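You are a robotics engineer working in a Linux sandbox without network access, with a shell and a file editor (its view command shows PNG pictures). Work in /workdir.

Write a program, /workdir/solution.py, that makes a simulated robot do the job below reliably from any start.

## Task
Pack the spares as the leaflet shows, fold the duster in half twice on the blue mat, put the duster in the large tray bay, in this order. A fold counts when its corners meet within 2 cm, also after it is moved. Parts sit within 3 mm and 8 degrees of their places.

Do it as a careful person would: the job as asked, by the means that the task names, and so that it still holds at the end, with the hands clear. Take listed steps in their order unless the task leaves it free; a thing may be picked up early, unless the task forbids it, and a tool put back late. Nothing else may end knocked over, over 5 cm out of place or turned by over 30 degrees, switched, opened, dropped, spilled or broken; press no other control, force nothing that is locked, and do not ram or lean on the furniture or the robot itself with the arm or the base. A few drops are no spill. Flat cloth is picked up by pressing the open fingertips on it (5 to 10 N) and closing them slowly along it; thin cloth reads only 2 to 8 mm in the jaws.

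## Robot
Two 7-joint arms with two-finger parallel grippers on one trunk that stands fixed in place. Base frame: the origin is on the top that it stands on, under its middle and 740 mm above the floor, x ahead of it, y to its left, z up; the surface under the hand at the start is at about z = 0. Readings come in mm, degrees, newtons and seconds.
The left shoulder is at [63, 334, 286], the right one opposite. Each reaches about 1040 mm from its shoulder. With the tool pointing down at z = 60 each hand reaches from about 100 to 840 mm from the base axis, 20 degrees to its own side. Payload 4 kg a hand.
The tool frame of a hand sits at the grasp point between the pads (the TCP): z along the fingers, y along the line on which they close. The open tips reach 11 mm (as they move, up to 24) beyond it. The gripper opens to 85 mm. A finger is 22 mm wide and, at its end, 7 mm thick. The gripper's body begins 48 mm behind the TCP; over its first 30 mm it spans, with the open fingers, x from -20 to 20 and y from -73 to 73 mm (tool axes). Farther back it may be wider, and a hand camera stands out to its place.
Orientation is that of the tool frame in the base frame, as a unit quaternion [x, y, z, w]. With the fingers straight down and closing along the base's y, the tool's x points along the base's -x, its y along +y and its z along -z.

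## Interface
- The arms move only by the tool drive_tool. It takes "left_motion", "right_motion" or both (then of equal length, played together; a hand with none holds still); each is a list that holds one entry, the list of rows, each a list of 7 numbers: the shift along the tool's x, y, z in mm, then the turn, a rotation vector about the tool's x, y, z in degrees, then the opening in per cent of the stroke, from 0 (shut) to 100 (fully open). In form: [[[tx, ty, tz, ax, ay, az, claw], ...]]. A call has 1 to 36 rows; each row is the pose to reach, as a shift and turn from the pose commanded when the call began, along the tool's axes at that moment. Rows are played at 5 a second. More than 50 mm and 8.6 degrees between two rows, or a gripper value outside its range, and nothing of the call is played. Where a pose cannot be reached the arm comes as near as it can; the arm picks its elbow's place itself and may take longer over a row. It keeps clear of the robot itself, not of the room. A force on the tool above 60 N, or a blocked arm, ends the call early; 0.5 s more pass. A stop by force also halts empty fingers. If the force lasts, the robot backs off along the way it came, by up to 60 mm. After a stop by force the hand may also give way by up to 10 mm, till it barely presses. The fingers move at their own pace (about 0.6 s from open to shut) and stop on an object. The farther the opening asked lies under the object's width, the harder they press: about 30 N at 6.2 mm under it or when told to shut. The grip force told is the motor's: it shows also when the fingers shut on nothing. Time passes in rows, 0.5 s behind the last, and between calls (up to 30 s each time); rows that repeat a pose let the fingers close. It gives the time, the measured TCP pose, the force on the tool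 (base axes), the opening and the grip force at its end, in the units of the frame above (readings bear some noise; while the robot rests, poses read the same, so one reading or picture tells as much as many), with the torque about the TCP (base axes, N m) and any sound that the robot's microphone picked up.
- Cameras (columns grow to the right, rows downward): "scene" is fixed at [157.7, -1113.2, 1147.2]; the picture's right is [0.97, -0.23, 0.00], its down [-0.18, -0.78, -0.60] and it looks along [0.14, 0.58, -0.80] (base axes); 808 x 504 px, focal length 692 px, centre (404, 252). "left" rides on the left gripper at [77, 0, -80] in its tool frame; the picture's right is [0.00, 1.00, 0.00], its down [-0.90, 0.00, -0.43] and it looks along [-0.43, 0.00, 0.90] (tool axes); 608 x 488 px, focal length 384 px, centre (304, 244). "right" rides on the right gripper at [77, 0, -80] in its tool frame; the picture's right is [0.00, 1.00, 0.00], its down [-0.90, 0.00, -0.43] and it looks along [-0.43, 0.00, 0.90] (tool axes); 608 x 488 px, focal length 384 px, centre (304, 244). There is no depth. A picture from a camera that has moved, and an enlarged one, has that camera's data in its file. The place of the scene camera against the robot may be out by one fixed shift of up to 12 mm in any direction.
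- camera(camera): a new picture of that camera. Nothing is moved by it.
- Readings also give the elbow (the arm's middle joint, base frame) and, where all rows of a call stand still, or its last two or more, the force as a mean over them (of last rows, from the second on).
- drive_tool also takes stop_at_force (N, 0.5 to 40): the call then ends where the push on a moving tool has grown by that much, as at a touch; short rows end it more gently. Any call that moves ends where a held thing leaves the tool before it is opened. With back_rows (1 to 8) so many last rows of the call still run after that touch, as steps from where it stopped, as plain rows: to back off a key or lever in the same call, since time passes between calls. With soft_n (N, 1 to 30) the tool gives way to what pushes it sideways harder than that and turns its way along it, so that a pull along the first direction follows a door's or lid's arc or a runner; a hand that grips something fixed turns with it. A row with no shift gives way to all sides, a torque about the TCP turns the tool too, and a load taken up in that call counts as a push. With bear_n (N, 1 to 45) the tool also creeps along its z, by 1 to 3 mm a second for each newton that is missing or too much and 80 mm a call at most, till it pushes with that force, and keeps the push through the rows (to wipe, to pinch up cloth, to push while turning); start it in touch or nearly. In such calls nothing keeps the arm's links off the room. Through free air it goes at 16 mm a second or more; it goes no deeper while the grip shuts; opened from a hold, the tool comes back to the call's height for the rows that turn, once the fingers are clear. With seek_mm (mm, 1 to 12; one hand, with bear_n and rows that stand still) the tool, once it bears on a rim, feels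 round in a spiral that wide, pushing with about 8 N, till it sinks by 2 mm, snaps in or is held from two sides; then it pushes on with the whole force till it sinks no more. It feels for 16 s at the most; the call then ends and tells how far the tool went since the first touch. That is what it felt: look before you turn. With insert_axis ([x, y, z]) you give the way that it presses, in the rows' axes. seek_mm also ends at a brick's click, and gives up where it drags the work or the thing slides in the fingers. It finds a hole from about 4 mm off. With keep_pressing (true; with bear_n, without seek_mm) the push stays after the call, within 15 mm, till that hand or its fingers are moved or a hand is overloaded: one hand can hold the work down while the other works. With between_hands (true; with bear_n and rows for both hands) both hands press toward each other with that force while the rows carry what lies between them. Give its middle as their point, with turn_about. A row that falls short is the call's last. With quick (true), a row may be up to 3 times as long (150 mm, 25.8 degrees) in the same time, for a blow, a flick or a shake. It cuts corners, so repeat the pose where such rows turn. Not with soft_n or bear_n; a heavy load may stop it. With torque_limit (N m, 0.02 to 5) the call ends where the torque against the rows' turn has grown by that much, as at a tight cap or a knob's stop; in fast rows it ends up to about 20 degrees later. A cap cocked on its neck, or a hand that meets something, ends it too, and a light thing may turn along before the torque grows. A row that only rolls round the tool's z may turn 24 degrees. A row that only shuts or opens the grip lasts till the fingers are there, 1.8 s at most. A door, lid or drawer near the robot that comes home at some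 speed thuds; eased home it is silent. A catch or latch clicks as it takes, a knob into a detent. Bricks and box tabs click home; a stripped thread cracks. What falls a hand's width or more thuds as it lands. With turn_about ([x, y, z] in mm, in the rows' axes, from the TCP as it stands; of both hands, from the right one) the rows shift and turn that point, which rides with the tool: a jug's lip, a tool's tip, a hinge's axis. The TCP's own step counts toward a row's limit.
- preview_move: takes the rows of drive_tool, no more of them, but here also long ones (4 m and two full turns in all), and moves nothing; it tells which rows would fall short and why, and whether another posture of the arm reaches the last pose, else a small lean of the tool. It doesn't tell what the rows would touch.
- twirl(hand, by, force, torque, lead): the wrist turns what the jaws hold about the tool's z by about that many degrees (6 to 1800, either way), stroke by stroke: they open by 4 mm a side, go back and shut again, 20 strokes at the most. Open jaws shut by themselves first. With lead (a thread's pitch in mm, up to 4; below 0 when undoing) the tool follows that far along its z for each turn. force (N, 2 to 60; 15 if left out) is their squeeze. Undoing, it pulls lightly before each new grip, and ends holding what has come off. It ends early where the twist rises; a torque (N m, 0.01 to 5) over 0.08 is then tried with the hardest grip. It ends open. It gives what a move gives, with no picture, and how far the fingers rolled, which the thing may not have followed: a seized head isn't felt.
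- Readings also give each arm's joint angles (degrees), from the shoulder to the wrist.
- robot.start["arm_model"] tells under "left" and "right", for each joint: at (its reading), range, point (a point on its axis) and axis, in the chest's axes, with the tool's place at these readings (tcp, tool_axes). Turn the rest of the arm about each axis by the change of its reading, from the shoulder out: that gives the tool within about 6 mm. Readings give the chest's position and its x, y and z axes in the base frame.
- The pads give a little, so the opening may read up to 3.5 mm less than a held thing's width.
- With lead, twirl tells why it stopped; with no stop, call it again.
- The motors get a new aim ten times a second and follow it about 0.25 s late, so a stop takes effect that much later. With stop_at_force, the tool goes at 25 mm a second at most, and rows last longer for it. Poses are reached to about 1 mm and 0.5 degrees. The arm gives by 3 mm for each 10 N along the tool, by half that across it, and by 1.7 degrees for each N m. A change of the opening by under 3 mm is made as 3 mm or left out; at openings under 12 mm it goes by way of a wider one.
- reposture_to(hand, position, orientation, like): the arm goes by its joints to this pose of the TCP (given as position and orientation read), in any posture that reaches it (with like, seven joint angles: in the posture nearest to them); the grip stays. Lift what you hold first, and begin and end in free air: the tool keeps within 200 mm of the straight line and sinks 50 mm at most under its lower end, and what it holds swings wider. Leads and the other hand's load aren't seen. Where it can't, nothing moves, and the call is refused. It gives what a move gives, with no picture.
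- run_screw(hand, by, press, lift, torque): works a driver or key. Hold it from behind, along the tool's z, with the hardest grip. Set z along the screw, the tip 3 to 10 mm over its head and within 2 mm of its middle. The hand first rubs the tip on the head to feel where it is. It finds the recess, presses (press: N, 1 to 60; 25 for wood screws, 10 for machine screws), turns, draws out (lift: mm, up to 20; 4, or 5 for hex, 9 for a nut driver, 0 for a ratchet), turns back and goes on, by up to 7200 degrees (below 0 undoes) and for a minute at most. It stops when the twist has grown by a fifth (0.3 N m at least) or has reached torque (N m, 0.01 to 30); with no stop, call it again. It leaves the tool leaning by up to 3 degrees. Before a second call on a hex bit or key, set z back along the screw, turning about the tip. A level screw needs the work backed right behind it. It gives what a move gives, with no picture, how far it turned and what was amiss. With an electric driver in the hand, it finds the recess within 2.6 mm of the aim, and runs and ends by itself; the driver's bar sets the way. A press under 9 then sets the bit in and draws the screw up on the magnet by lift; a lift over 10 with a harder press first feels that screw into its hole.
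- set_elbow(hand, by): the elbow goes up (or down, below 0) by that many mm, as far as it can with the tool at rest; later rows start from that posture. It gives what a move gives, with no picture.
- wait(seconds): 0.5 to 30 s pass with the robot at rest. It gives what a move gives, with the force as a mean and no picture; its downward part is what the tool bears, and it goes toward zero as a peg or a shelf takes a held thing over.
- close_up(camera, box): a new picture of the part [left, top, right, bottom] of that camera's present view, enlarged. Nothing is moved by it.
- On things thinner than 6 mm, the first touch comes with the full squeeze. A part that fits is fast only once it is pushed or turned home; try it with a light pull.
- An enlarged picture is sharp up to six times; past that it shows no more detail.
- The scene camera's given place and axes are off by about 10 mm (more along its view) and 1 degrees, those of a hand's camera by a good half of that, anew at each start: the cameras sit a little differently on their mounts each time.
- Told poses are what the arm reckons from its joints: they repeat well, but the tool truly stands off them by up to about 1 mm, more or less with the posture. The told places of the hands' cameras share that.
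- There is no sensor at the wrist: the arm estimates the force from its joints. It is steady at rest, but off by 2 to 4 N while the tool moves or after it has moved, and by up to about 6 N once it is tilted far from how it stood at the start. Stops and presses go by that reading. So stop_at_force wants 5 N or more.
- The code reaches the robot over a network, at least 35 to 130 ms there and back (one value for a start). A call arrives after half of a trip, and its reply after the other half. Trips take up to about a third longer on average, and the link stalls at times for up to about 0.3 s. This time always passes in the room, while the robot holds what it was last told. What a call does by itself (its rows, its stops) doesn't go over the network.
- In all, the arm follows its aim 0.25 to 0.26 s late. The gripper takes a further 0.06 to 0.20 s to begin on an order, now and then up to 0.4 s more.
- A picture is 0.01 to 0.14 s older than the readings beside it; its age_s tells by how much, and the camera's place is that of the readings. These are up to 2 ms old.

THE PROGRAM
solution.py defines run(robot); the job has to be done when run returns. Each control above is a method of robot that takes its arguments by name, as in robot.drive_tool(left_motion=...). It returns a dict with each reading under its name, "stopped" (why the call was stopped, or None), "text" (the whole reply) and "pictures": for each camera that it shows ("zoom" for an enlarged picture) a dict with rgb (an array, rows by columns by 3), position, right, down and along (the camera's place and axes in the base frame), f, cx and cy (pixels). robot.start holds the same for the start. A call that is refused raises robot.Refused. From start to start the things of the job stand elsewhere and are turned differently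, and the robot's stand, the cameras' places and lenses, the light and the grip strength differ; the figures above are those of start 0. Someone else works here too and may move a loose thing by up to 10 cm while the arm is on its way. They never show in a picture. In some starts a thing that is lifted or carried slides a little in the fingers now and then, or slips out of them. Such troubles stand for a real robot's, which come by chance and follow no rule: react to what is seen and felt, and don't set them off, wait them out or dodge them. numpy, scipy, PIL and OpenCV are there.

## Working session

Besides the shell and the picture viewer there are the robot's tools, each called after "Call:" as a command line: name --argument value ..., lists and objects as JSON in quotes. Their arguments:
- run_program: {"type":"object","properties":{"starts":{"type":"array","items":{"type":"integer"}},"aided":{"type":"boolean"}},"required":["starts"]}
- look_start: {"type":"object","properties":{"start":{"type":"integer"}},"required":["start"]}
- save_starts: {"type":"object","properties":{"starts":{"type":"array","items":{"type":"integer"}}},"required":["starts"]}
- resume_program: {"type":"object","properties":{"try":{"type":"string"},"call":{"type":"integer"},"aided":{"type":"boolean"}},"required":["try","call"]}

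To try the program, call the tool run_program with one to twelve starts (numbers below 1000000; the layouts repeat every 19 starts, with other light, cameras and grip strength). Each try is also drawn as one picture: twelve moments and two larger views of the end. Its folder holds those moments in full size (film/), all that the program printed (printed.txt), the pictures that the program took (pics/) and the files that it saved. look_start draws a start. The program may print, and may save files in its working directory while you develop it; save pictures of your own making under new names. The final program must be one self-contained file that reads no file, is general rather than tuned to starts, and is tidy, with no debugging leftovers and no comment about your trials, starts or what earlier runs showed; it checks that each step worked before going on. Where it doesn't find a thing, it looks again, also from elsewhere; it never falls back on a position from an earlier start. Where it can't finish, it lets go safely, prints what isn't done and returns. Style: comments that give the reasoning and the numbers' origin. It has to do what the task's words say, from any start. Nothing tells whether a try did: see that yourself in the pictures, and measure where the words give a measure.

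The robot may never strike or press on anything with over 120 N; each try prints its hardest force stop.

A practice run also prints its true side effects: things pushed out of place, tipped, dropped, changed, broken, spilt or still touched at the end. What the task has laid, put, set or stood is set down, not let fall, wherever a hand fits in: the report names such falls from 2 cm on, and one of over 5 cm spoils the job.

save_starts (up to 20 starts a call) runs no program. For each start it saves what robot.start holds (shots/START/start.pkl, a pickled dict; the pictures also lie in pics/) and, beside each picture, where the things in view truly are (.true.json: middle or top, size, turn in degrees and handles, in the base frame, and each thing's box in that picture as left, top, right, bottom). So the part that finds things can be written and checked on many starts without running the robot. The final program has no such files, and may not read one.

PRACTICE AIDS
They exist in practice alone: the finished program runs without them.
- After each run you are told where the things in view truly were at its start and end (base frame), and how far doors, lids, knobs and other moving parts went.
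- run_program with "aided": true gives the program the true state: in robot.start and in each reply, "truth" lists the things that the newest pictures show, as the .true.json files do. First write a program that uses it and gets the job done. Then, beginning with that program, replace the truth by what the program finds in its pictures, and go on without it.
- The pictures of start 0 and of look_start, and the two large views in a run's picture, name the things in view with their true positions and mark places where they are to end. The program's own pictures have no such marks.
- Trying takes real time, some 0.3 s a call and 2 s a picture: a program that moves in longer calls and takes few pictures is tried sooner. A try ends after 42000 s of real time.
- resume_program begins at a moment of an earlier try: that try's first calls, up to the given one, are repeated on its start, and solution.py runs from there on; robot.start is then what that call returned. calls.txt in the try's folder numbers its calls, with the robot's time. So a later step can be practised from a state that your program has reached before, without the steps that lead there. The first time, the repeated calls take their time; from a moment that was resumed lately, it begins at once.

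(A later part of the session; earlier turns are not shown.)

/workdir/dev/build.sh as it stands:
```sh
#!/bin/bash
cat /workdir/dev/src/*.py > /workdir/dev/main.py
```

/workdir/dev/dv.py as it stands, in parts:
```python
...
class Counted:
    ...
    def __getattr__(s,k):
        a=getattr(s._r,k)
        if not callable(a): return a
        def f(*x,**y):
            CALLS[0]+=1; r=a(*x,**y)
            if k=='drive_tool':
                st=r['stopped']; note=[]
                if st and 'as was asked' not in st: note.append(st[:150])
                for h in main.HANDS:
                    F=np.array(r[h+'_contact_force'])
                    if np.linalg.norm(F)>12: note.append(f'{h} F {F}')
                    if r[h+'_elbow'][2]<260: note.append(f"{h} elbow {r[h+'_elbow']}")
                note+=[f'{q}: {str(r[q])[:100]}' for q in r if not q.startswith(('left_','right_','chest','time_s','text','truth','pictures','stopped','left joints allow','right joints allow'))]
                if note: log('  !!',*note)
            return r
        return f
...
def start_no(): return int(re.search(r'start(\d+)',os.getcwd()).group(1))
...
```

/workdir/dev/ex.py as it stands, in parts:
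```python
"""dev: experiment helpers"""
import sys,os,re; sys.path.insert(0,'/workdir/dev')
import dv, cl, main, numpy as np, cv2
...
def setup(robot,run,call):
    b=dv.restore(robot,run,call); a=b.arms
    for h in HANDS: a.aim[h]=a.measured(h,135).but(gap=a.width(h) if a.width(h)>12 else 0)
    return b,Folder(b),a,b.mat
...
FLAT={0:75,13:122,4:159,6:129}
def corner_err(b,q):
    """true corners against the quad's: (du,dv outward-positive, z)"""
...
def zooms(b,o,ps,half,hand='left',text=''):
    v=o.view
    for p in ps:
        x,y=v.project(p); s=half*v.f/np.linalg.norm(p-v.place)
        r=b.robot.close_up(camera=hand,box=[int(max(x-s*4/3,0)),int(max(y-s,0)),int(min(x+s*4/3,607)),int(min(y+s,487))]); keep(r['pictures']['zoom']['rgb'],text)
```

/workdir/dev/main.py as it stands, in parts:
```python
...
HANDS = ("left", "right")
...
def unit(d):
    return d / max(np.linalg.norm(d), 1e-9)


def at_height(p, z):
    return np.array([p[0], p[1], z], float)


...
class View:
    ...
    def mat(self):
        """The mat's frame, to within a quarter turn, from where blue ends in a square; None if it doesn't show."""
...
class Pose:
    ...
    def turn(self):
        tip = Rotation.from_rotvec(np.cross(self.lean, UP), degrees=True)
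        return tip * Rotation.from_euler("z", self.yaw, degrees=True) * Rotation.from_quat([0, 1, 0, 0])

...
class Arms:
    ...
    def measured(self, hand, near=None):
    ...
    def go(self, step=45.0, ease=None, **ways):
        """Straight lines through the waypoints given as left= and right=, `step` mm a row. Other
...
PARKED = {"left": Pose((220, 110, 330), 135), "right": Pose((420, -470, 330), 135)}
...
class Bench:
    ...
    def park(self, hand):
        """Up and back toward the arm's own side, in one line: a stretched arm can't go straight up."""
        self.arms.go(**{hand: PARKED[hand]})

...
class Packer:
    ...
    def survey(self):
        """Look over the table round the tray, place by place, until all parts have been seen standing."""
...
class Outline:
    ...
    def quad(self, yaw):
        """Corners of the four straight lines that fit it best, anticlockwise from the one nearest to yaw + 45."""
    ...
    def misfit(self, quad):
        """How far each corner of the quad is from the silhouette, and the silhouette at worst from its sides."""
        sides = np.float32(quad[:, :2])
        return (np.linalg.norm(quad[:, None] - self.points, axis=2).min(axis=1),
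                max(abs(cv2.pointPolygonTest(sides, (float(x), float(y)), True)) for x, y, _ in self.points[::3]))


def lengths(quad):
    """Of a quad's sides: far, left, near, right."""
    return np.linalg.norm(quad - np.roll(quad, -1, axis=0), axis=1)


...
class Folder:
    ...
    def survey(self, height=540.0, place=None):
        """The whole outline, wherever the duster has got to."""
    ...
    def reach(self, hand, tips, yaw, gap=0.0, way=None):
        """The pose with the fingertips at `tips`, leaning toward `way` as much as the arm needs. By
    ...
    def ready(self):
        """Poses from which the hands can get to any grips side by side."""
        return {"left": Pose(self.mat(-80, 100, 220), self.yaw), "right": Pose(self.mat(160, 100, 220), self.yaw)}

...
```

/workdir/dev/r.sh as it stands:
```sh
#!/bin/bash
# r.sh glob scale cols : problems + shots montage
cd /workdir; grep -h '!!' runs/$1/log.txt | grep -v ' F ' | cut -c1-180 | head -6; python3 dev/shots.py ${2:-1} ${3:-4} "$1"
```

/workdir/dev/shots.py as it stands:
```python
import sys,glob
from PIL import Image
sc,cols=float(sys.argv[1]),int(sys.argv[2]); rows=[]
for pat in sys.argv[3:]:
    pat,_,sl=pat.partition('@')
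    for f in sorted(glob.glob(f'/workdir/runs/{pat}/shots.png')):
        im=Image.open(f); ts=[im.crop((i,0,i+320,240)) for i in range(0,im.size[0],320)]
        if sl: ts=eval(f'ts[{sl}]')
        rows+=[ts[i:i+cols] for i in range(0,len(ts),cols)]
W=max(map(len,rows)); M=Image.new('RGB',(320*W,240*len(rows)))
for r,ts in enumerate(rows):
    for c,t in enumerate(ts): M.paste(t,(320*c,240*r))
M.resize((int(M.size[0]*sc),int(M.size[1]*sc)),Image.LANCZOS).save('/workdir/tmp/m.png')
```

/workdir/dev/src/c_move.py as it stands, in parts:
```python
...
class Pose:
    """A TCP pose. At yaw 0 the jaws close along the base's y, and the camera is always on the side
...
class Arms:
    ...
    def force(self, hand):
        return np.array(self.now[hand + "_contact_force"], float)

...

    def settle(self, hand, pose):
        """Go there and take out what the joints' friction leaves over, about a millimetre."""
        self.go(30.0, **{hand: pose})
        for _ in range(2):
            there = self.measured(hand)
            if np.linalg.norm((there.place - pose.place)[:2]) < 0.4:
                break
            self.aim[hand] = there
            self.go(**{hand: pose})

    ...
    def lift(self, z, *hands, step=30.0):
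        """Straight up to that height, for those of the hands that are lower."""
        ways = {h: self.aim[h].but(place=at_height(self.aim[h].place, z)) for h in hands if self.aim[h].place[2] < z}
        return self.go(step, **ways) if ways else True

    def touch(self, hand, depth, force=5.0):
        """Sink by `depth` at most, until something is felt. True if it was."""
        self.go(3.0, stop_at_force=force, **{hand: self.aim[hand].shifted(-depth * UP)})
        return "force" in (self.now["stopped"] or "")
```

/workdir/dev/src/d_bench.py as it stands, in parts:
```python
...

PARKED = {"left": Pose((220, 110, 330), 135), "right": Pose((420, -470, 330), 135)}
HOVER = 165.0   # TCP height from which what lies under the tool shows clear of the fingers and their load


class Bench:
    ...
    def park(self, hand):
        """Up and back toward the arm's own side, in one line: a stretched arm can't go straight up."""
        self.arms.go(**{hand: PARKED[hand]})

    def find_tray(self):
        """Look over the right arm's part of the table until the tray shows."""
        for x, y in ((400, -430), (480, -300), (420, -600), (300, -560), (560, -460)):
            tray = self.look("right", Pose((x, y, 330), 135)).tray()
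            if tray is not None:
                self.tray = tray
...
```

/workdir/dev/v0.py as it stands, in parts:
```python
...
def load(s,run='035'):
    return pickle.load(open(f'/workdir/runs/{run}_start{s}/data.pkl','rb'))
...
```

Call:
resume_program --try "047_start4" --call 159 --aided true

```text
start 4: the program ran to its end; ended at 519 s after 88 calls; force stops 0; side effects: none; picture: runs/062_start4/film.png
truly, at the start (base frame, mm): spares tray middle [354.0, -403.0, 12.0], turned -45.0 degrees; red wire nozzle middle [575.0, -557.0, 23.0], turned -39.0 degrees; yellow wire nozzle middle [421.0, -592.0, 23.0], turned -28.0 degrees; green wire nozzle middle [384.0, -618.0, 23.0], turned -31.0 degrees; spare sensor middle [600.0, -439.0, 23.0], turned -41.0 degrees; oil dropper middle [596.0, -509.0, 37.0], turned -61.0 degrees; grease pot middle [436.0, -653.0, 16.0], turned -18.0 degrees; test wire spool middle [504.0, -490.0, 17.0], turned -46.0 degrees; fuse pack middle [447.0, -523.0, 16.0], turned -40.0 degrees; duster middle [148.0, -157.0, 23.0], its own corners [[51.0, -182.0, 16.0], [137.0, -205.0, 5.0], [158.0, -205.0, 18.0], [185.0, -83.0, 4.0]], 24% lying open; blue mat top [124.0, -166.0, 3.0], turned -45.0 degrees; large tray bay top [309.0, -448.0, 4.0], turned -45.0 degrees; leaflet middle [580.0, -166.0, 133.0], turned -54.0 degrees
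truly, at the end (base frame, mm): spares tray middle [354.0, -403.0, 12.0], turned -45.0 degrees; red wire nozzle middle [575.0, -557.0, 23.0], turned -39.0 degrees; yellow wire nozzle middle [421.0, -592.0, 23.0], turned -28.0 degrees; green wire nozzle middle [384.0, -618.0, 23.0], turned -31.0 degrees; spare sensor middle [600.0, -439.0, 23.0], turned -41.0 degrees; oil dropper middle [596.0, -509.0, 37.0], turned -61.0 degrees; grease pot middle [436.0, -653.0, 16.0], turned -18.0 degrees; test wire spool middle [504.0, -490.0, 17.0], turned -46.0 degrees; fuse pack middle [447.0, -523.0, 16.0], turned -40.0 degrees; duster middle [254.0, -144.0, 7.0], its own corners [[246.0, -330.0, 3.0], [437.0, -175.0, 1.0], [276.0, 43.0, 12.0], [71.0, -127.0, 21.0]], 92% lying open; blue mat top [124.0, -166.0, 3.0], turned -45.0 degrees; large tray bay top [309.0, -448.0, 4.0], turned -45.0 degrees; leaflet middle [580.0, -166.0, 133.0], turned -54.0 degrees
[269.1 264.7 261.2 275.8] [1.1 8.5 8.1 5.3] -5,0,12  0,-7,15  -4,-6,18  -1,-5,5
0 right 4.6 0.0; 1 left 5.1 0.0; 2 left 4.9 0.0; 3 right 7.9 18.0; 
[256.2 278.3 266.8 265.7] [ 4.3  7.  11.1  8. ] 12,-10,1  1,-7,14  -7,-13,27  4,-10,5
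[258.4 277.6 265.4 265.4] [5.8 2.8 7.1 8.4] 11,-10,1  1,-2,12  -3,-9,21  5,-10,3
```

Call:
resume_program --try "047_start13" --call 122 --aided true

```text
start 13: the program ran to its end; ended at 437 s after 84 calls; force stops 0; side effects: none; picture: runs/063_start13/film.png
truly, at the start (base frame, mm): spares tray middle [354.0, -403.0, 12.0], turned -45.0 degrees; red wire nozzle middle [559.0, -437.0, 23.0], turned -19.0 degrees; yellow wire nozzle middle [373.0, -596.0, 23.0], turned -33.0 degrees; green wire nozzle middle [507.0, -633.0, 23.0], turned -28.0 degrees; spare sensor middle [578.0, -351.0, 23.0], turned -45.0 degrees; oil dropper middle [514.0, -552.0, 37.0], turned -20.0 degrees; grease pot middle [398.0, -645.0, 16.0], turned -48.0 degrees; test wire spool middle [493.0, -475.0, 17.0], turned -36.0 degrees; fuse pack middle [449.0, -601.0, 16.0], turned -58.0 degrees; duster middle [148.0, -157.0, 23.0], its own corners [[51.0, -182.0, 16.0], [137.0, -205.0, 5.0], [158.0, -205.0, 18.0], [185.0, -83.0, 4.0]], 24% lying open; blue mat top [124.0, -166.0, 3.0], turned -45.0 degrees; large tray bay top [309.0, -448.0, 4.0], turned -45.0 degrees; leaflet middle [603.0, -146.0, 133.0], turned -39.0 degrees
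truly, at the end (base frame, mm): spares tray middle [354.0, -403.0, 12.0], turned -45.0 degrees; red wire nozzle middle [559.0, -437.0, 23.0], turned -19.0 degrees; yellow wire nozzle middle [373.0, -596.0, 23.0], turned -33.0 degrees; green wire nozzle middle [507.0, -633.0, 23.0], turned -28.0 degrees; spare sensor middle [578.0, -351.0, 23.0], turned -45.0 degrees; oil dropper middle [514.0, -552.0, 37.0], turned -20.0 degrees; grease pot middle [398.0, -645.0, 16.0], turned -48.0 degrees; test wire spool middle [493.0, -475.0, 17.0], turned -36.0 degrees; fuse pack middle [449.0, -601.0, 16.0], turned -58.0 degrees; duster middle [152.0, -134.0, 5.0], its own corners [[158.0, -324.0, 7.0], [343.0, -128.0, 4.0], [146.0, 60.0, 8.0], [-27.0, -136.0, 8.0]], 97% lying open; blue mat top [124.0, -166.0, 3.0], turned -45.0 degrees; large tray bay top [309.0, -448.0, 4.0], turned -45.0 degrees; leaflet middle [604.0, -145.0, 133.0], turned -40.0 degrees
[275.8 269.5 272.7 275. ] [10.5  4.   9.1  7.9] -8,-6,1  -2,0,5  -9,-5,23  0,-6,5
0 right 36.8 0.0; 1 left 5.0 0.0; 2 left 4.6 0.0; 3 right 8.3 17.0; 
[275.  268.5 270.4 276.6] [ 8.2  1.6 11.4  9.5] -5,-5,4  1,-1,9  -5,-7,8  -1,-7,6
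[274.9 269.4 271.4 277.6] [ 8.   1.8 12.5  5.2] -5,-5,4  2,-1,8  -6,-7,8  -2,-3,7
```

```bash
cd /workdir && bash dev/r.sh '06[23]_start*' 0.8 4; grep -h '!!' runs/06[23]*/log.txt | cut -c1-200 | head
```

```text
[133]   !! right hand out of reach, approached as far as the arm can: row 2 (row 2: joint 1, 7 at its end (1 is at the shoulder); short by 7.0 mm and 0.0 degrees)
[133]   !! short ('r', [1.0, -1.0, 32.0])
[134]   !! right hand out of reach, approached as far as the arm can: row 4 (row 4: joint 1, 7 at its end (1 is at the shoulder); short by 5.0 mm and 1.0 degrees)
[164]   !! right hand out of reach, approached as far as the arm can: row 10 (row 10: joint 1, 7 at its end (1 is at the shoulder); short by 7.0 mm and 1.0 degrees)
[165]   !! right hand out of reach, approached as far as the arm can: row 1 (row 1: joint 1, 7 at its end (1 is at the shoulder); short by 7.0 mm and 0.0 degrees)
[165]   !! short ('r', [2.0, -5.0, 34.0])
[133]   !! right hand out of reach, approached as far as the arm can: row 2 (row 2: joint 1, 7 at its end (1 is at the shoulder); short by 7.0 mm and 0.0 degrees)
[133]   !! short ('r', [1.0, -1.0, 32.0])
[134]   !! right hand out of reach, approached as far as the arm can: row 4 (row 4: joint 1, 7 at its end (1 is at the shoulder); short by 5.0 mm and 1.0 degrees)
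[164]   !! right hand out of reach, approached as far as the arm can: row 10 (row 10: joint 1, 7 at its end (1 is at the shoulder); short by 7.0 mm and 1.0 degrees)
[165]   !! right hand out of reach, approached as far as the arm can: row 1 (row 1: joint 1, 7 at its end (1 is at the shoulder); short by 7.0 mm and 0.0 degrees)
[165]   !! short ('r', [2.0, -5.0, 34.0])
[166]   !! right hand out of reach, approached as far as the arm can: row 3 (row 3: joint 1, 7 at its end (1 is at the shoulder); short by 4.0 mm and 0.0 degrees)
[169]   !! right hand out of reach, approached as far as the arm can: row 2 (row 2: joint 1, 7 at its end (1 is at the shoulder); short by 10.0 mm and 0.0 degrees)
[169]   !! short ('r', [0.0, -1.0, 27.0])
[170]   !! right hand out of reach, approached as far as the arm can: row 4 (row 4: joint 1, 7 at its end (1 is at the shoulder); short by 5.0 mm and 1.0 degrees)
```

View /workdir/tmp/m.png

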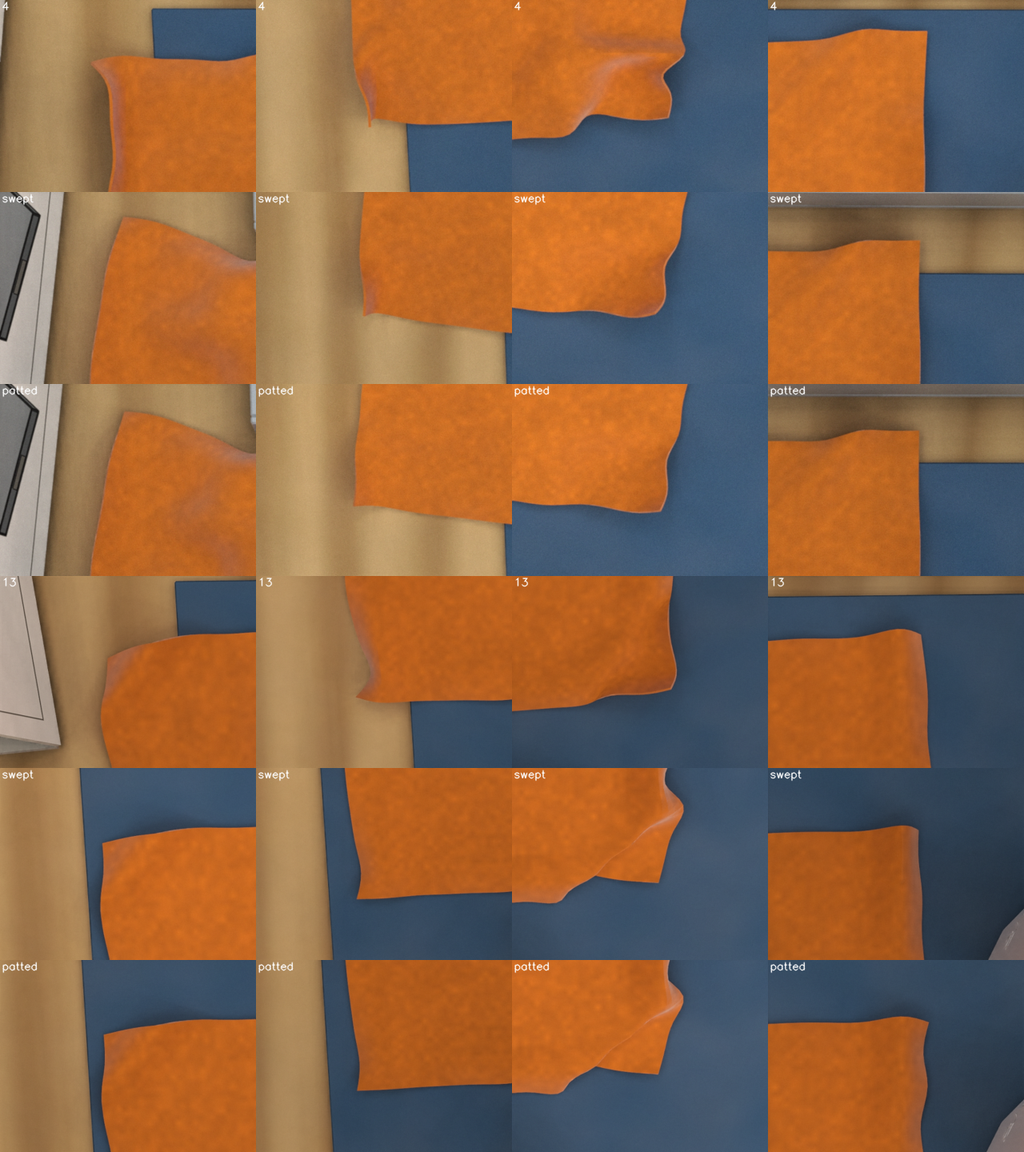

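```bash
cd /workdir && ls runs/063_start13 runs/063_start13/pics | head -20; sed -n '128,136p' runs/063_start13/calls.txt | cut -c1-400; python3 - <<'E'
import pickle
s=pickle.load(open('/workdir/shots/0/start.pkl','rb'))
for h in('left','right'):
    m=s['arm_model'][h]
    print(h,[(j['range'],j['at']) for j in (m['joints'] if isinstance(m,dict) and 'joints' in m else m)])
print([k for k in s])
E
```

```text
runs/063_start13:
bench.pkl
calls.txt
film
film.png
log.txt
looks.pkl
pics
printed.txt
shots.png
solution.py
tiles.png

runs/063_start13/pics:
154_left.json
154_left.png
157_left.json
157_left.png
158_scene.json
158_scene.png
128 307.4 s close_up
129 307.6 s close_up
130 307.9 s close_up
131 309.9 s drive_tool
132 312.6 s drive_tool
133 313.6 s drive_tool
134 315.1 s drive_tool
135 319.4 s drive_tool
136 320.2 s drive_toolTraceback (most recent call last):
  File "<stdin>", line 5, in <module>
TypeError: string indices must be integers, not 'str'
```

```bash
cd /workdir && python3 - <<'E'
import pickle
s=pickle.load(open('/workdir/shots/0/start.pkl','rb'))
print([k for k in s])
print(str(s['arm_model'])[:2600])
E
ls dev
```

```text
['stopped', 'text', 'time_s', 'left_position', 'left_orientation', 'left_contact_force', 'left_moment', 'left_gripper_width', 'left_grip_force', 'left_joint angles', 'left_elbow', 'right_position', 'right_orientation', 'right_contact_force', 'right_moment', 'right_gripper_width', 'right_grip_force', 'right_joint angles', 'right_elbow', 'chest position', 'chest axes', 'pictures', 'arm_model']
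{'left': {'at': [39.85, 49.93, -1.63, 26.35, 1.3, 103.72, 139.4], 'range': [[-175.0, 175.0], [-126.0, 126.0], [-175.0, 175.0], [2.0, 145.0], [-175.0, 175.0], [-117.0, 117.0], [-175.0, 175.0]], 'point': [[60.0, 330.0, -128.3], [63.4, 334.1, 0.0], [191.1, 235.9, 135.5], [310.5, 127.9, 271.0], [460.1, -8.7, 320.6], [538.1, -75.8, 345.8], [538.1, -75.9, 178.3]], 'axis': [[0.0, 0.0, -1.0], [0.6408, 0.7677, 0.0], [0.5875, -0.4904, 0.6437], [0.6546, 0.7557, -0.0218], [0.7376, -0.6321, 0.2374], [0.6507, 0.7594, 0.0003], [0.0003, 0.0001, -1.0]], 'slides': [False, False, False, False, False, False, False], 'tcp': [538.1, -75.9, 36.3], 'tool_axes': [[-1.0, -0.0001, -0.0003], [-0.0001, 1.0, 0.0001], [0.0003, 0.0001, -1.0]]}, 'right': {'at': [3.37, 26.39, 42.18, 84.65, -17.88, 75.79, -139.82], 'range': [[-175.0, 175.0], [-126.0, 126.0], [-175.0, 175.0], [2.0, 145.0], [-175.0, 175.0], [-117.0, 117.0], [-175.0, 175.0]], 'point': [[60.0, -330.0, -128.3], [60.3, -335.4, 0.0], [154.0, -336.2, 188.5], [250.9, -325.8, 375.0], [408.8, -451.4, 322.2], [487.3, -517.6, 296.3], [487.5, -517.7, 128.8]], 'axis': [[0.0, 0.0, 1.0], [-0.0587, 0.9983, 0.0], [-0.4437, -0.0261, -0.8958], [0.557, 0.775, -0.2985], [-0.7403, 0.6262, 0.2445], [0.6456, 0.7636, -0.0008], [-0.0003, 0.0013, 1.0]], 'slides': [False, False, False, False, False, False, False], 'tcp': [487.5, -517.9, -13.2], 'tool_axes': [[-1.0, 0.0005, -0.0003], [0.0005, 1.0, -0.0013], [0.0003, -0.0013, -1.0]]}}
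__pycache__
base.py
build.sh
cl.py
droptest.py
dv.py
ex.py
lg.sh
main.py
mc.py
mont.py
ov.py
r.sh
replay.py
shots.py
src
tiles.py
v0.py
```

```bash
cd /workdir && python3 - <<'E'
s=open('dev/dv.py').read()
s=s.replace("""            if k=='drive_tool':
""","""            if 'left_joint angles' in r:
                with open('joints.txt','a') as fj: fj.write(f"{CALLS[0]} "+' | '.join(' '.join(f'{x:.0f}' for x in (*r[h+'_position'],))+' : '+' '.join(f'{x:.0f}' for x in r[h+'_joint angles']) for h in main.HANDS)+'\\n')
            if k=='drive_tool':
""")
open('dev/dv.py','w').write(s)
E
cat > solution.py <<'E'
import sys; sys.path.insert(0,'/workdir/dev')
from ex import *
def run(robot):
    s=dv.start_no(); b,F,a,mat=setup(robot,f'047_start{s}',FLAT[s])
    def J(t,h='right'): print(t,a.now[h+'_position'],a.now[h+'_joint angles'],a.now[h+'_elbow'],a.now['stopped'])
    J('start'); J('startL','left')
    b.park('left'); J('Lpark','left')
    p=PARKED['right']
    for like in ([0,20,0,95,0,65,0],):
        a.now=robot.reposture_to(hand='right',position=p.place.tolist(),orientation=p.turn.as_quat().tolist(),like=like); J('repost'); print(a.now['time_s'],a.now['text'][:300])
    a.aim['right']=a.measured('right')
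    for u,v,yaw in ((110,160,90),(110,160,45),(110,160,225),(160,-60,135),(-80,70,225),(80,130,135)):
        a.go(right=F.reach('right',mat(u,v,80),yaw)); J(f'{u},{v},{yaw}')
    b.park('right'); J('park')
E
```

```text
(no output)
```

Call:
resume_program --try "047_start13" --call 122

```text
start 13: the program ran to its end; ended at 338 s after 9 calls; force stops 0; side effects: none; picture: runs/064_start13/film.png
truly, at the start (base frame, mm): spares tray middle [354.0, -403.0, 12.0], turned -45.0 degrees; red wire nozzle middle [559.0, -437.0, 23.0], turned -19.0 degrees; yellow wire nozzle middle [373.0, -596.0, 23.0], turned -33.0 degrees; green wire nozzle middle [507.0, -633.0, 23.0], turned -28.0 degrees; spare sensor middle [578.0, -351.0, 23.0], turned -45.0 degrees; oil dropper middle [514.0, -552.0, 37.0], turned -20.0 degrees; grease pot middle [398.0, -645.0, 16.0], turned -48.0 degrees; test wire spool middle [493.0, -475.0, 17.0], turned -36.0 degrees; fuse pack middle [449.0, -601.0, 16.0], turned -58.0 degrees; duster middle [148.0, -157.0, 23.0], its own corners [[51.0, -182.0, 16.0], [137.0, -205.0, 5.0], [158.0, -205.0, 18.0], [185.0, -83.0, 4.0]], 24% lying open; blue mat top [124.0, -166.0, 3.0], turned -45.0 degrees; large tray bay top [309.0, -448.0, 4.0], turned -45.0 degrees; leaflet middle [603.0, -146.0, 133.0], turned -39.0 degrees
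truly, at the end (base frame, mm): spares tray middle [354.0, -403.0, 12.0], turned -45.0 degrees; red wire nozzle middle [559.0, -437.0, 23.0], turned -19.0 degrees; yellow wire nozzle middle [373.0, -596.0, 23.0], turned -33.0 degrees; green wire nozzle middle [507.0, -633.0, 23.0], turned -28.0 degrees; spare sensor middle [578.0, -351.0, 23.0], turned -45.0 degrees; oil dropper middle [514.0, -552.0, 37.0], turned -20.0 degrees; grease pot middle [398.0, -645.0, 16.0], turned -48.0 degrees; test wire spool middle [493.0, -475.0, 17.0], turned -36.0 degrees; fuse pack middle [449.0, -601.0, 16.0], turned -58.0 degrees; duster middle [205.0, -131.0, 5.0], its own corners [[215.0, -320.0, 5.0], [392.0, -124.0, 1.0], [200.0, 60.0, 5.0], [24.0, -139.0, 23.0]], 99% lying open; blue mat top [124.0, -166.0, 3.0], turned -45.0 degrees; large tray bay top [309.0, -448.0, 4.0], turned -45.0 degrees; leaflet middle [604.0, -145.0, 133.0], turned -40.0 degrees
start [420.4, -471.2, 328.7] [106.3, -49.2, 71.7, 91.8, 47.1, 102.4, -74.7] [158.0, -629.2, 566.0] None
startL [133.2, -74.2, 445.3] [67.8, 7.2, -21.4, 75.3, 11.3, 88.7, -42.9] [84.1, 286.1, 703.9] None
Lpark [220.2, 110.1, 330.5] [47.3, -4.7, -5.3, 106.6, -0.8, 78.1, -7.6] [39.9, 358.8, 705.1] None
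repost [419.9, -469.4, 329.3] [-8.8, 10.5, 15.1, 90.9, -2.4, 79.0, -20.8] [136.9, -348.0, 699.0] None
312.6 time_s: 312.6
left_position: [220.1, 109.7, 331.0]
left_orientation: [0.924, -0.383, -0.001, 0.001]
left_contact_force: [1.1, 0.7, 0.4]
left_moment: [-0.12, -0.11, 0.17]
left_gripper_width: 0.0
left_grip_force: 17.0
left_joint angles: [47.5, -4.7, -5.5, 106.5, -0.6, 78.2, -7.9]
left_elbow: [39.9, 35
110,160,90 [317.0, -130.0, 105.8] [38.6, 21.0, 1.2, 125.8, -0.8, 32.7, -126.7] [181.0, -240.2, 679.2] None
110,160,45 [318.0, -130.0, 105.9] [48.8, 21.1, 14.4, 126.1, -9.6, 33.2, -162.6] [164.9, -218.0, 677.9] None
110,160,225 [316.2, -130.3, 104.3] [11.1, 25.9, -34.7, 124.7, 24.8, 36.2, -18.5] [238.0, -301.9, 666.0] None
160,-60,135 [202.4, -329.0, 102.7] [-38.5, 21.9, -21.9, 139.9, -4.8, 41.3, -24.2] [177.2, -431.2, 677.1] None
-80,70,225 [117.9, -59.9, 104.2] [47.0, 22.1, -38.8, 132.5, 26.0, 32.9, -60.9] [169.8, -222.0, 677.1] None
80,130,135 [273.7, -130.8, 104.0] [32.7, 19.2, -12.0, 130.7, 7.0, 30.7, -95.2] [179.0, -260.0, 684.0] None
park [421.2, -470.4, 330.4] [-14.7, 10.9, 8.7, 90.0, -2.0, 79.6, -21.4] [137.0, -356.1, 699.0] None
```

```bash
cd /workdir && python3 - <<'E'
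s=open('dev/src/d_bench.py').read()
s=s.replace('''PARKED = {"left": Pose((220, 110, 330), 135), "right": Pose((420, -470, 330), 135)}
''','''PARKED = {"left": Pose((220, 110, 330), 135), "right": Pose((420, -470, 330), 135)}
ELBOW_UP = {"left": [54, -5, 0, 107, 0, 78, -2], "right": [-21, 10, 0, 91, 0, 79, -21]}   # joints there, with the rolls at 0
''')
s=s.replace('''        """Up and back toward the arm's own side, in one line: a stretched arm can't go straight up."""
        self.arms.go(**{hand: PARKED[hand]})
''','''        """Up and back toward the arm's own side, in one line: a stretched arm can't go straight up.
        Work near its foot can wind the upper arm round, which would cost it reach; that is undone here."""
        arms, pose = self.arms, PARKED[hand]
        if np.linalg.norm(arms.aim[hand].place - pose.place) > 5:
            arms.go(**{hand: pose})
        if abs(np.subtract(arms.now[hand + "_joint angles"], ELBOW_UP[hand])).max() > 35:
            arms.reposture(hand, pose, ELBOW_UP[hand])
''')
open('dev/src/d_bench.py','w').write(s)
s=open('dev/src/c_move.py').read()
s=s.replace('''    def settle(self, hand, pose):''','''    def reposture(self, hand, pose, joints):
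        """Go there by the joints, into the posture nearest to these angles, if the robot finds a way."""
        try:
            self.now = self.robot.reposture_to(hand=hand, position=pose.place.tolist(),
                                               orientation=pose.turn.as_quat().tolist(), like=joints)
        except self.robot.Refused:
            return
        self.aim[hand] = self.measured(hand, pose.yaw)

    def settle(self, hand, pose):''')
open('dev/src/c_move.py','w').write(s)
s=open('dev/dv.py').read()
s=s.replace("if not callable(a): return a","if not callable(a) or k=='Refused': return a")
open('dev/dv.py','w').write(s)
E
bash dev/build.sh
cat > solution.py <<'E'
import sys; sys.path.insert(0,'/workdir/dev')
from ex import *
def run(robot):
    s=dv.start_no(); b,F,a,mat=setup(robot,f'047_start{s}',FLAT[s])
    o=F.survey(); q=o.quad(mat.yaw); print(lengths(q),o.misfit(q)[0],corner_err(b,q)); c=q.mean(0)
    def P(h,p,z): return F.reach(h,at_height(p,z),F.yaw,way=-mat.v)
    for kl,kr in ((1,3),(2,0)):
        ends={'left':q[kl],'right':q[kr]}; out={h:unit(ends[h]-c) for h in HANDS}
        a.go(**F.ready())
        a.go(**{h:P(h,ends[h]-75*out[h],60) for h in HANDS}); a.go(15.,**{h:P(h,ends[h]-75*out[h],13) for h in HANDS})
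        z={}
        for h in HANDS:
            a.touch(h,14); z[h]=a.measured(h).place[2]-P(h,ends[h]-75*out[h],0).place[2]
        print(z,end=' ')
        def press(h,p): a.go(3.,**{h:P(h,p,z[h]-3)})
        press('left',ends['left']-75*out['left'])
        for h in ('right','left'):
            a.go(7.,-mat.v,**{h:[P(h,ends[h]-d*out[h],z[h]+1) for d in (75,50,30,13)]})
            press(h,ends[h]-13*out[h]); print(h,a.force('left')[2],a.force('right')[2],end=' ')
        a.lift(90,*HANDS,step=20)
    o=F.survey(); q=o.quad(mat.yaw); print(); print(lengths(q),o.misfit(q)[0],corner_err(b,q)); c=q.mean(0)
    zooms(b,o,[p+20*unit(c-p) for p in q],45,text='swept')
E
```

```text
(no output)
```

Call:
resume_program --try "047_start4" --call 159 --aided true

```text
start 4: the program ran to its end; ended at 438 s after 34 calls; force stops 0; side effects: none; picture: runs/065_start4/film.png
truly, at the start (base frame, mm): spares tray middle [354.0, -403.0, 12.0], turned -45.0 degrees; red wire nozzle middle [575.0, -557.0, 23.0], turned -39.0 degrees; yellow wire nozzle middle [421.0, -592.0, 23.0], turned -28.0 degrees; green wire nozzle middle [384.0, -618.0, 23.0], turned -31.0 degrees; spare sensor middle [600.0, -439.0, 23.0], turned -41.0 degrees; oil dropper middle [596.0, -509.0, 37.0], turned -61.0 degrees; grease pot middle [436.0, -653.0, 16.0], turned -18.0 degrees; test wire spool middle [504.0, -490.0, 17.0], turned -46.0 degrees; fuse pack middle [447.0, -523.0, 16.0], turned -40.0 degrees; duster middle [148.0, -157.0, 23.0], its own corners [[51.0, -182.0, 16.0], [137.0, -205.0, 5.0], [158.0, -205.0, 18.0], [185.0, -83.0, 4.0]], 24% lying open; blue mat top [124.0, -166.0, 3.0], turned -45.0 degrees; large tray bay top [309.0, -448.0, 4.0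], turned -45.0 degrees; leaflet middle [580.0, -166.0, 133.0], turned -54.0 degrees
truly, at the end (base frame, mm): spares tray middle [354.0, -403.0, 12.0], turned -45.0 degrees; red wire nozzle middle [575.0, -557.0, 23.0], turned -39.0 degrees; yellow wire nozzle middle [421.0, -592.0, 23.0], turned -28.0 degrees; green wire nozzle middle [384.0, -618.0, 23.0], turned -31.0 degrees; spare sensor middle [600.0, -439.0, 23.0], turned -41.0 degrees; oil dropper middle [596.0, -509.0, 37.0], turned -61.0 degrees; grease pot middle [436.0, -653.0, 16.0], turned -18.0 degrees; test wire spool middle [504.0, -490.0, 17.0], turned -46.0 degrees; fuse pack middle [447.0, -523.0, 16.0], turned -40.0 degrees; duster middle [161.0, -139.0, 7.0], its own corners [[179.0, -318.0, 5.0], [344.0, -148.0, 5.0], [162.0, 37.0, 17.0], [4.0, -136.0, 8.0]], 82% lying open; blue mat top [124.0, -166.0, 3.0], turned -45.0 degrees; large tray bay top [309.0, -448.0, 4.0], turned -45.0 degrees; leaflet middle [580.0, -166.0, 133.0], turned -54.0 degrees
[268.6 264.6 262.  275.3] [0.7 9.5 8.2 5.3] -4,0,12  0,-8,15  -4,-6,18  -2,-5,5
{'left': np.float64(4.100000000000001), 'right': np.float64(5.274643608916307)} right 7.8 9.9 left 2.4 9.7 {'left': np.float64(4.199999999999999), 'right': np.float64(4.199999999999999)} right 5.2 2.0 left 5.0 4.4 
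[237.  258.6 264.3 246.4] [ 0.5  4.5 31.8  8.1] 22,0,5  1,4,17  -11,-28,8  0,-8,5
```

Call:
resume_program --try "047_start13" --call 122 --aided true

```text
start 13: the program ran to its end; ended at 360 s after 34 calls; force stops 0; side effects: none; picture: runs/066_start13/film.png
truly, at the start (base frame, mm): spares tray middle [354.0, -403.0, 12.0], turned -45.0 degrees; red wire nozzle middle [559.0, -437.0, 23.0], turned -19.0 degrees; yellow wire nozzle middle [373.0, -596.0, 23.0], turned -33.0 degrees; green wire nozzle middle [507.0, -633.0, 23.0], turned -28.0 degrees; spare sensor middle [578.0, -351.0, 23.0], turned -45.0 degrees; oil dropper middle [514.0, -552.0, 37.0], turned -20.0 degrees; grease pot middle [398.0, -645.0, 16.0], turned -48.0 degrees; test wire spool middle [493.0, -475.0, 17.0], turned -36.0 degrees; fuse pack middle [449.0, -601.0, 16.0], turned -58.0 degrees; duster middle [148.0, -157.0, 23.0], its own corners [[51.0, -182.0, 16.0], [137.0, -205.0, 5.0], [158.0, -205.0, 18.0], [185.0, -83.0, 4.0]], 24% lying open; blue mat top [124.0, -166.0, 3.0], turned -45.0 degrees; large tray bay top [309.0, -448.0, 4.0], turned -45.0 degrees; leaflet middle [603.0, -146.0, 133.0], turned -39.0 degrees
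truly, at the end (base frame, mm): spares tray middle [354.0, -403.0, 12.0], turned -45.0 degrees; red wire nozzle middle [559.0, -437.0, 23.0], turned -19.0 degrees; yellow wire nozzle middle [373.0, -596.0, 23.0], turned -33.0 degrees; green wire nozzle middle [507.0, -633.0, 23.0], turned -28.0 degrees; spare sensor middle [578.0, -351.0, 23.0], turned -45.0 degrees; oil dropper middle [514.0, -552.0, 37.0], turned -20.0 degrees; grease pot middle [398.0, -645.0, 16.0], turned -48.0 degrees; test wire spool middle [493.0, -475.0, 17.0], turned -36.0 degrees; fuse pack middle [449.0, -601.0, 16.0], turned -58.0 degrees; duster middle [173.0, -131.0, 5.0], its own corners [[184.0, -314.0, 6.0], [367.0, -127.0, 1.0], [174.0, 56.0, 7.0], [-13.0, -134.0, 9.0]], 94% lying open; blue mat top [124.0, -166.0, 3.0], turned -45.0 degrees; large tray bay top [309.0, -448.0, 4.0], turned -45.0 degrees; leaflet middle [604.0, -145.0, 133.0], turned -40.0 degrees
[275.9 269.4 273.3 275. ] [10.6  4.3  9.1  8. ] -8,-6,1  -2,0,5  -9,-4,23  -1,-6,5
{'left': np.float64(4.399999999999999), 'right': np.float64(5.488326363163363)} right 7.2 12.3 left 2.0 12.3 {'left': np.float64(4.600000000000001), 'right': np.float64(4.100000000000001)} right 6.4 1.8 left 6.1 1.6 
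[260.9 273.5 274.5 261.1] [ 1.6  1.1 14.   3.1] 3,1,1  2,2,7  -7,-8,9  0,-1,6
```

```bash
cd /workdir && bash dev/r.sh '06[56]_start*' 0.8 4
```

```text
(no output)
```

View /workdir/tmp/m.png

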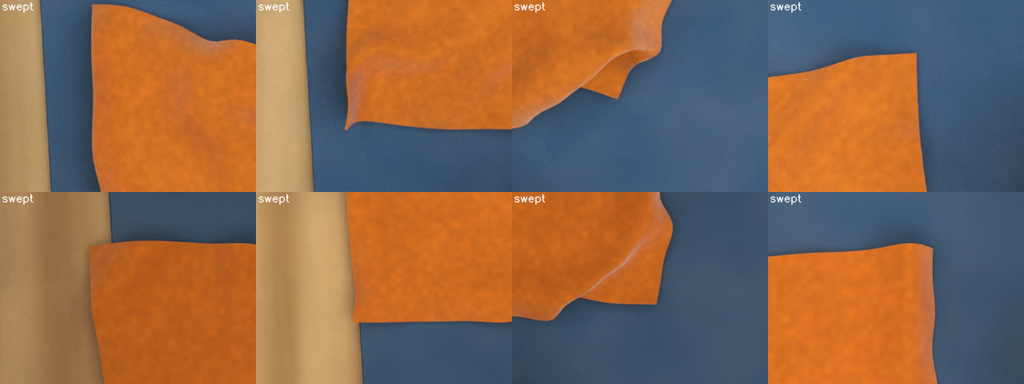

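```bash
cd /workdir
cat runs/056_start0/solution.py; cat runs/059_start0/solution.py
```

```text
import sys; sys.path.insert(0,'/workdir/dev')
from ex import *
def run(robot):
    mode=variant(['back','page'],55)
    b,F,a,mat=setup(robot,'047_start0',90)
    o=top(F,mat(20,70),'half',430); q=o.quad(mat.yaw); SHOTS.clear()
    L,R=(0.56*q[1]+0.44*q[2]),(0.56*q[0]+0.44*q[3]); along=unit(R-L); yaw=135+wrap(bearing(along)+135)
    f=Frame(L,bearing(along)); b.park('left'); G=46; n=np.linalg.norm(R-L)
    shove2(b,L,along,yaw,G,2,12); side(b,f(G,0,20),'shut')
    def way(path,step=12.): return a.go(step,-mat.v,right=[F.reach('right',f(u,0,z),yaw,way=-mat.v) for u,z in path])
    if mode=='back':
        way([(G+10,60),(G+50,160),(130,250)],20.); side(b,f(130,0,130),'hang',1.3)
        way([(130,232),(160,205),(215,150),(262,105)]); side(b,f(200,0,50),'half',1.2)
        C=truth(b); tail=f.local(mat(*C[:2,:2].mean(axis=0))); print(tail)
        a.go(12.,-mat.v,right=[F.reach('right',f(u,v,z),yaw,way=-mat.v) for u,v,z in((tail[0]+105,0,75),(tail[0]+G+5,0,35),(tail[0]+G-6,0,14))])
        side(b,f(200,0,20),'laid')
        p=a.aim['right']; a.play({'right':[p.shifted(-along*(x-4)/2).but(gap=x) for x in (14,22,30,40)]}); side(b,f(200,0,20),'open'); a.lift(130,'right',step=15)
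    else:
        held,hinge=a.aim['right'],f(n/2,0); radius=n/2-G+4
        a.go(12.0, right=[Pose.of_tips(hinge-(radius+2*t)*np.cos(np.pi*t)*along+(8+10*t+(radius-12)*np.sin(np.pi*t))*UP,held.yaw,-35*t*along,0.0) for t in np.linspace(0,1,9)[1:]])
        side(b,f(200,0,20),'laid'); a.jaws(2,right=22.0); side(b,f(200,0,20),'open')
        out=a.aim['right'].but(lean=-10*along)
        a.go(6.0,right=[out.shifted(45*along+2*UP),out.shifted(50*along+60*UP)]); a.lift(HOVER,'right'); side(b,f(200,0,20),'out')
    top(F,mat(70,70),'end',330); print(show(truth(b)))
import sys; sys.path.insert(0,'/workdir/dev')
from ex import *
def run(robot):
    mode,at,G,roll=variant([('end',38,52,3.5),('hem',38,52,3.5),('corner',34,80,0)],58)
    b,F,a,mat=setup(robot,'047_start0',165); tray=b.tray
    o=top(F,mat(80,70),'quarter',330); q=o.quad(mat.yaw); print(show(truth(b))); b.park('left')
    along=unit(q[0]-q[1]); inv=np.cross(along,UP)
    if mode=='end': inward=-along; hem=q[0]+at*inv
    elif mode=='hem': inward=inv; hem=q[0]-at*along
    else: inward=unit(inv-along)
    if mode!='corner':
        yaw=135+wrap(bearing(inward)+90-135,180) if mode=='hem' else 135+wrap(bearing(inward)+90-135)
        shove2(b,hem,inward,yaw,G,roll,12)
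    else:
        yaw=135+wrap(bearing(inward)-135,180)
        F.pinch({'right':F.reach('right',q[0]+at*inward,yaw,85)})
    side(b,mat(130,100,20),'shut'); held=a.aim['right'].but(lean=0*UP)
    a.go(15.,right=[held.shifted(d*inward+z*UP) for d,z in((3,30),(20,90),(30,160))]); side(b,mat(120,100,110),'hang')
    turn=wrap(tray.yaw+180-bearing(inward)); turn+=360*(held.yaw+turn<-10)-360*(held.yaw+turn>290); yaw=held.yaw+turn; print(held.yaw,yaw)
    d=at_height(o.middle-held.place,0); v=-64-np.cross(-inward,d)[2]
    a.go(20.,right=[Pose(tray(-70,10,200),held.yaw+turn/2),Pose(tray(-70,v,200),yaw)])
    a.go(12.,-tray.u,right=[Pose(tray(u,v,z),yaw) for u,z in((-70,150),(-55,120),(-15,75),(25,38))]); side(b,tray(0,-64,20),'laid')
    p=a.aim['right']; a.play({'right':[p.shifted(tray.u*(x-4)/2).but(gap=x) for x in (14,22,30,40)]}); a.lift(130,'right',step=15)
    top(F,tray(0,-64),'in',300,'right'); print(show(truth(b)))
```

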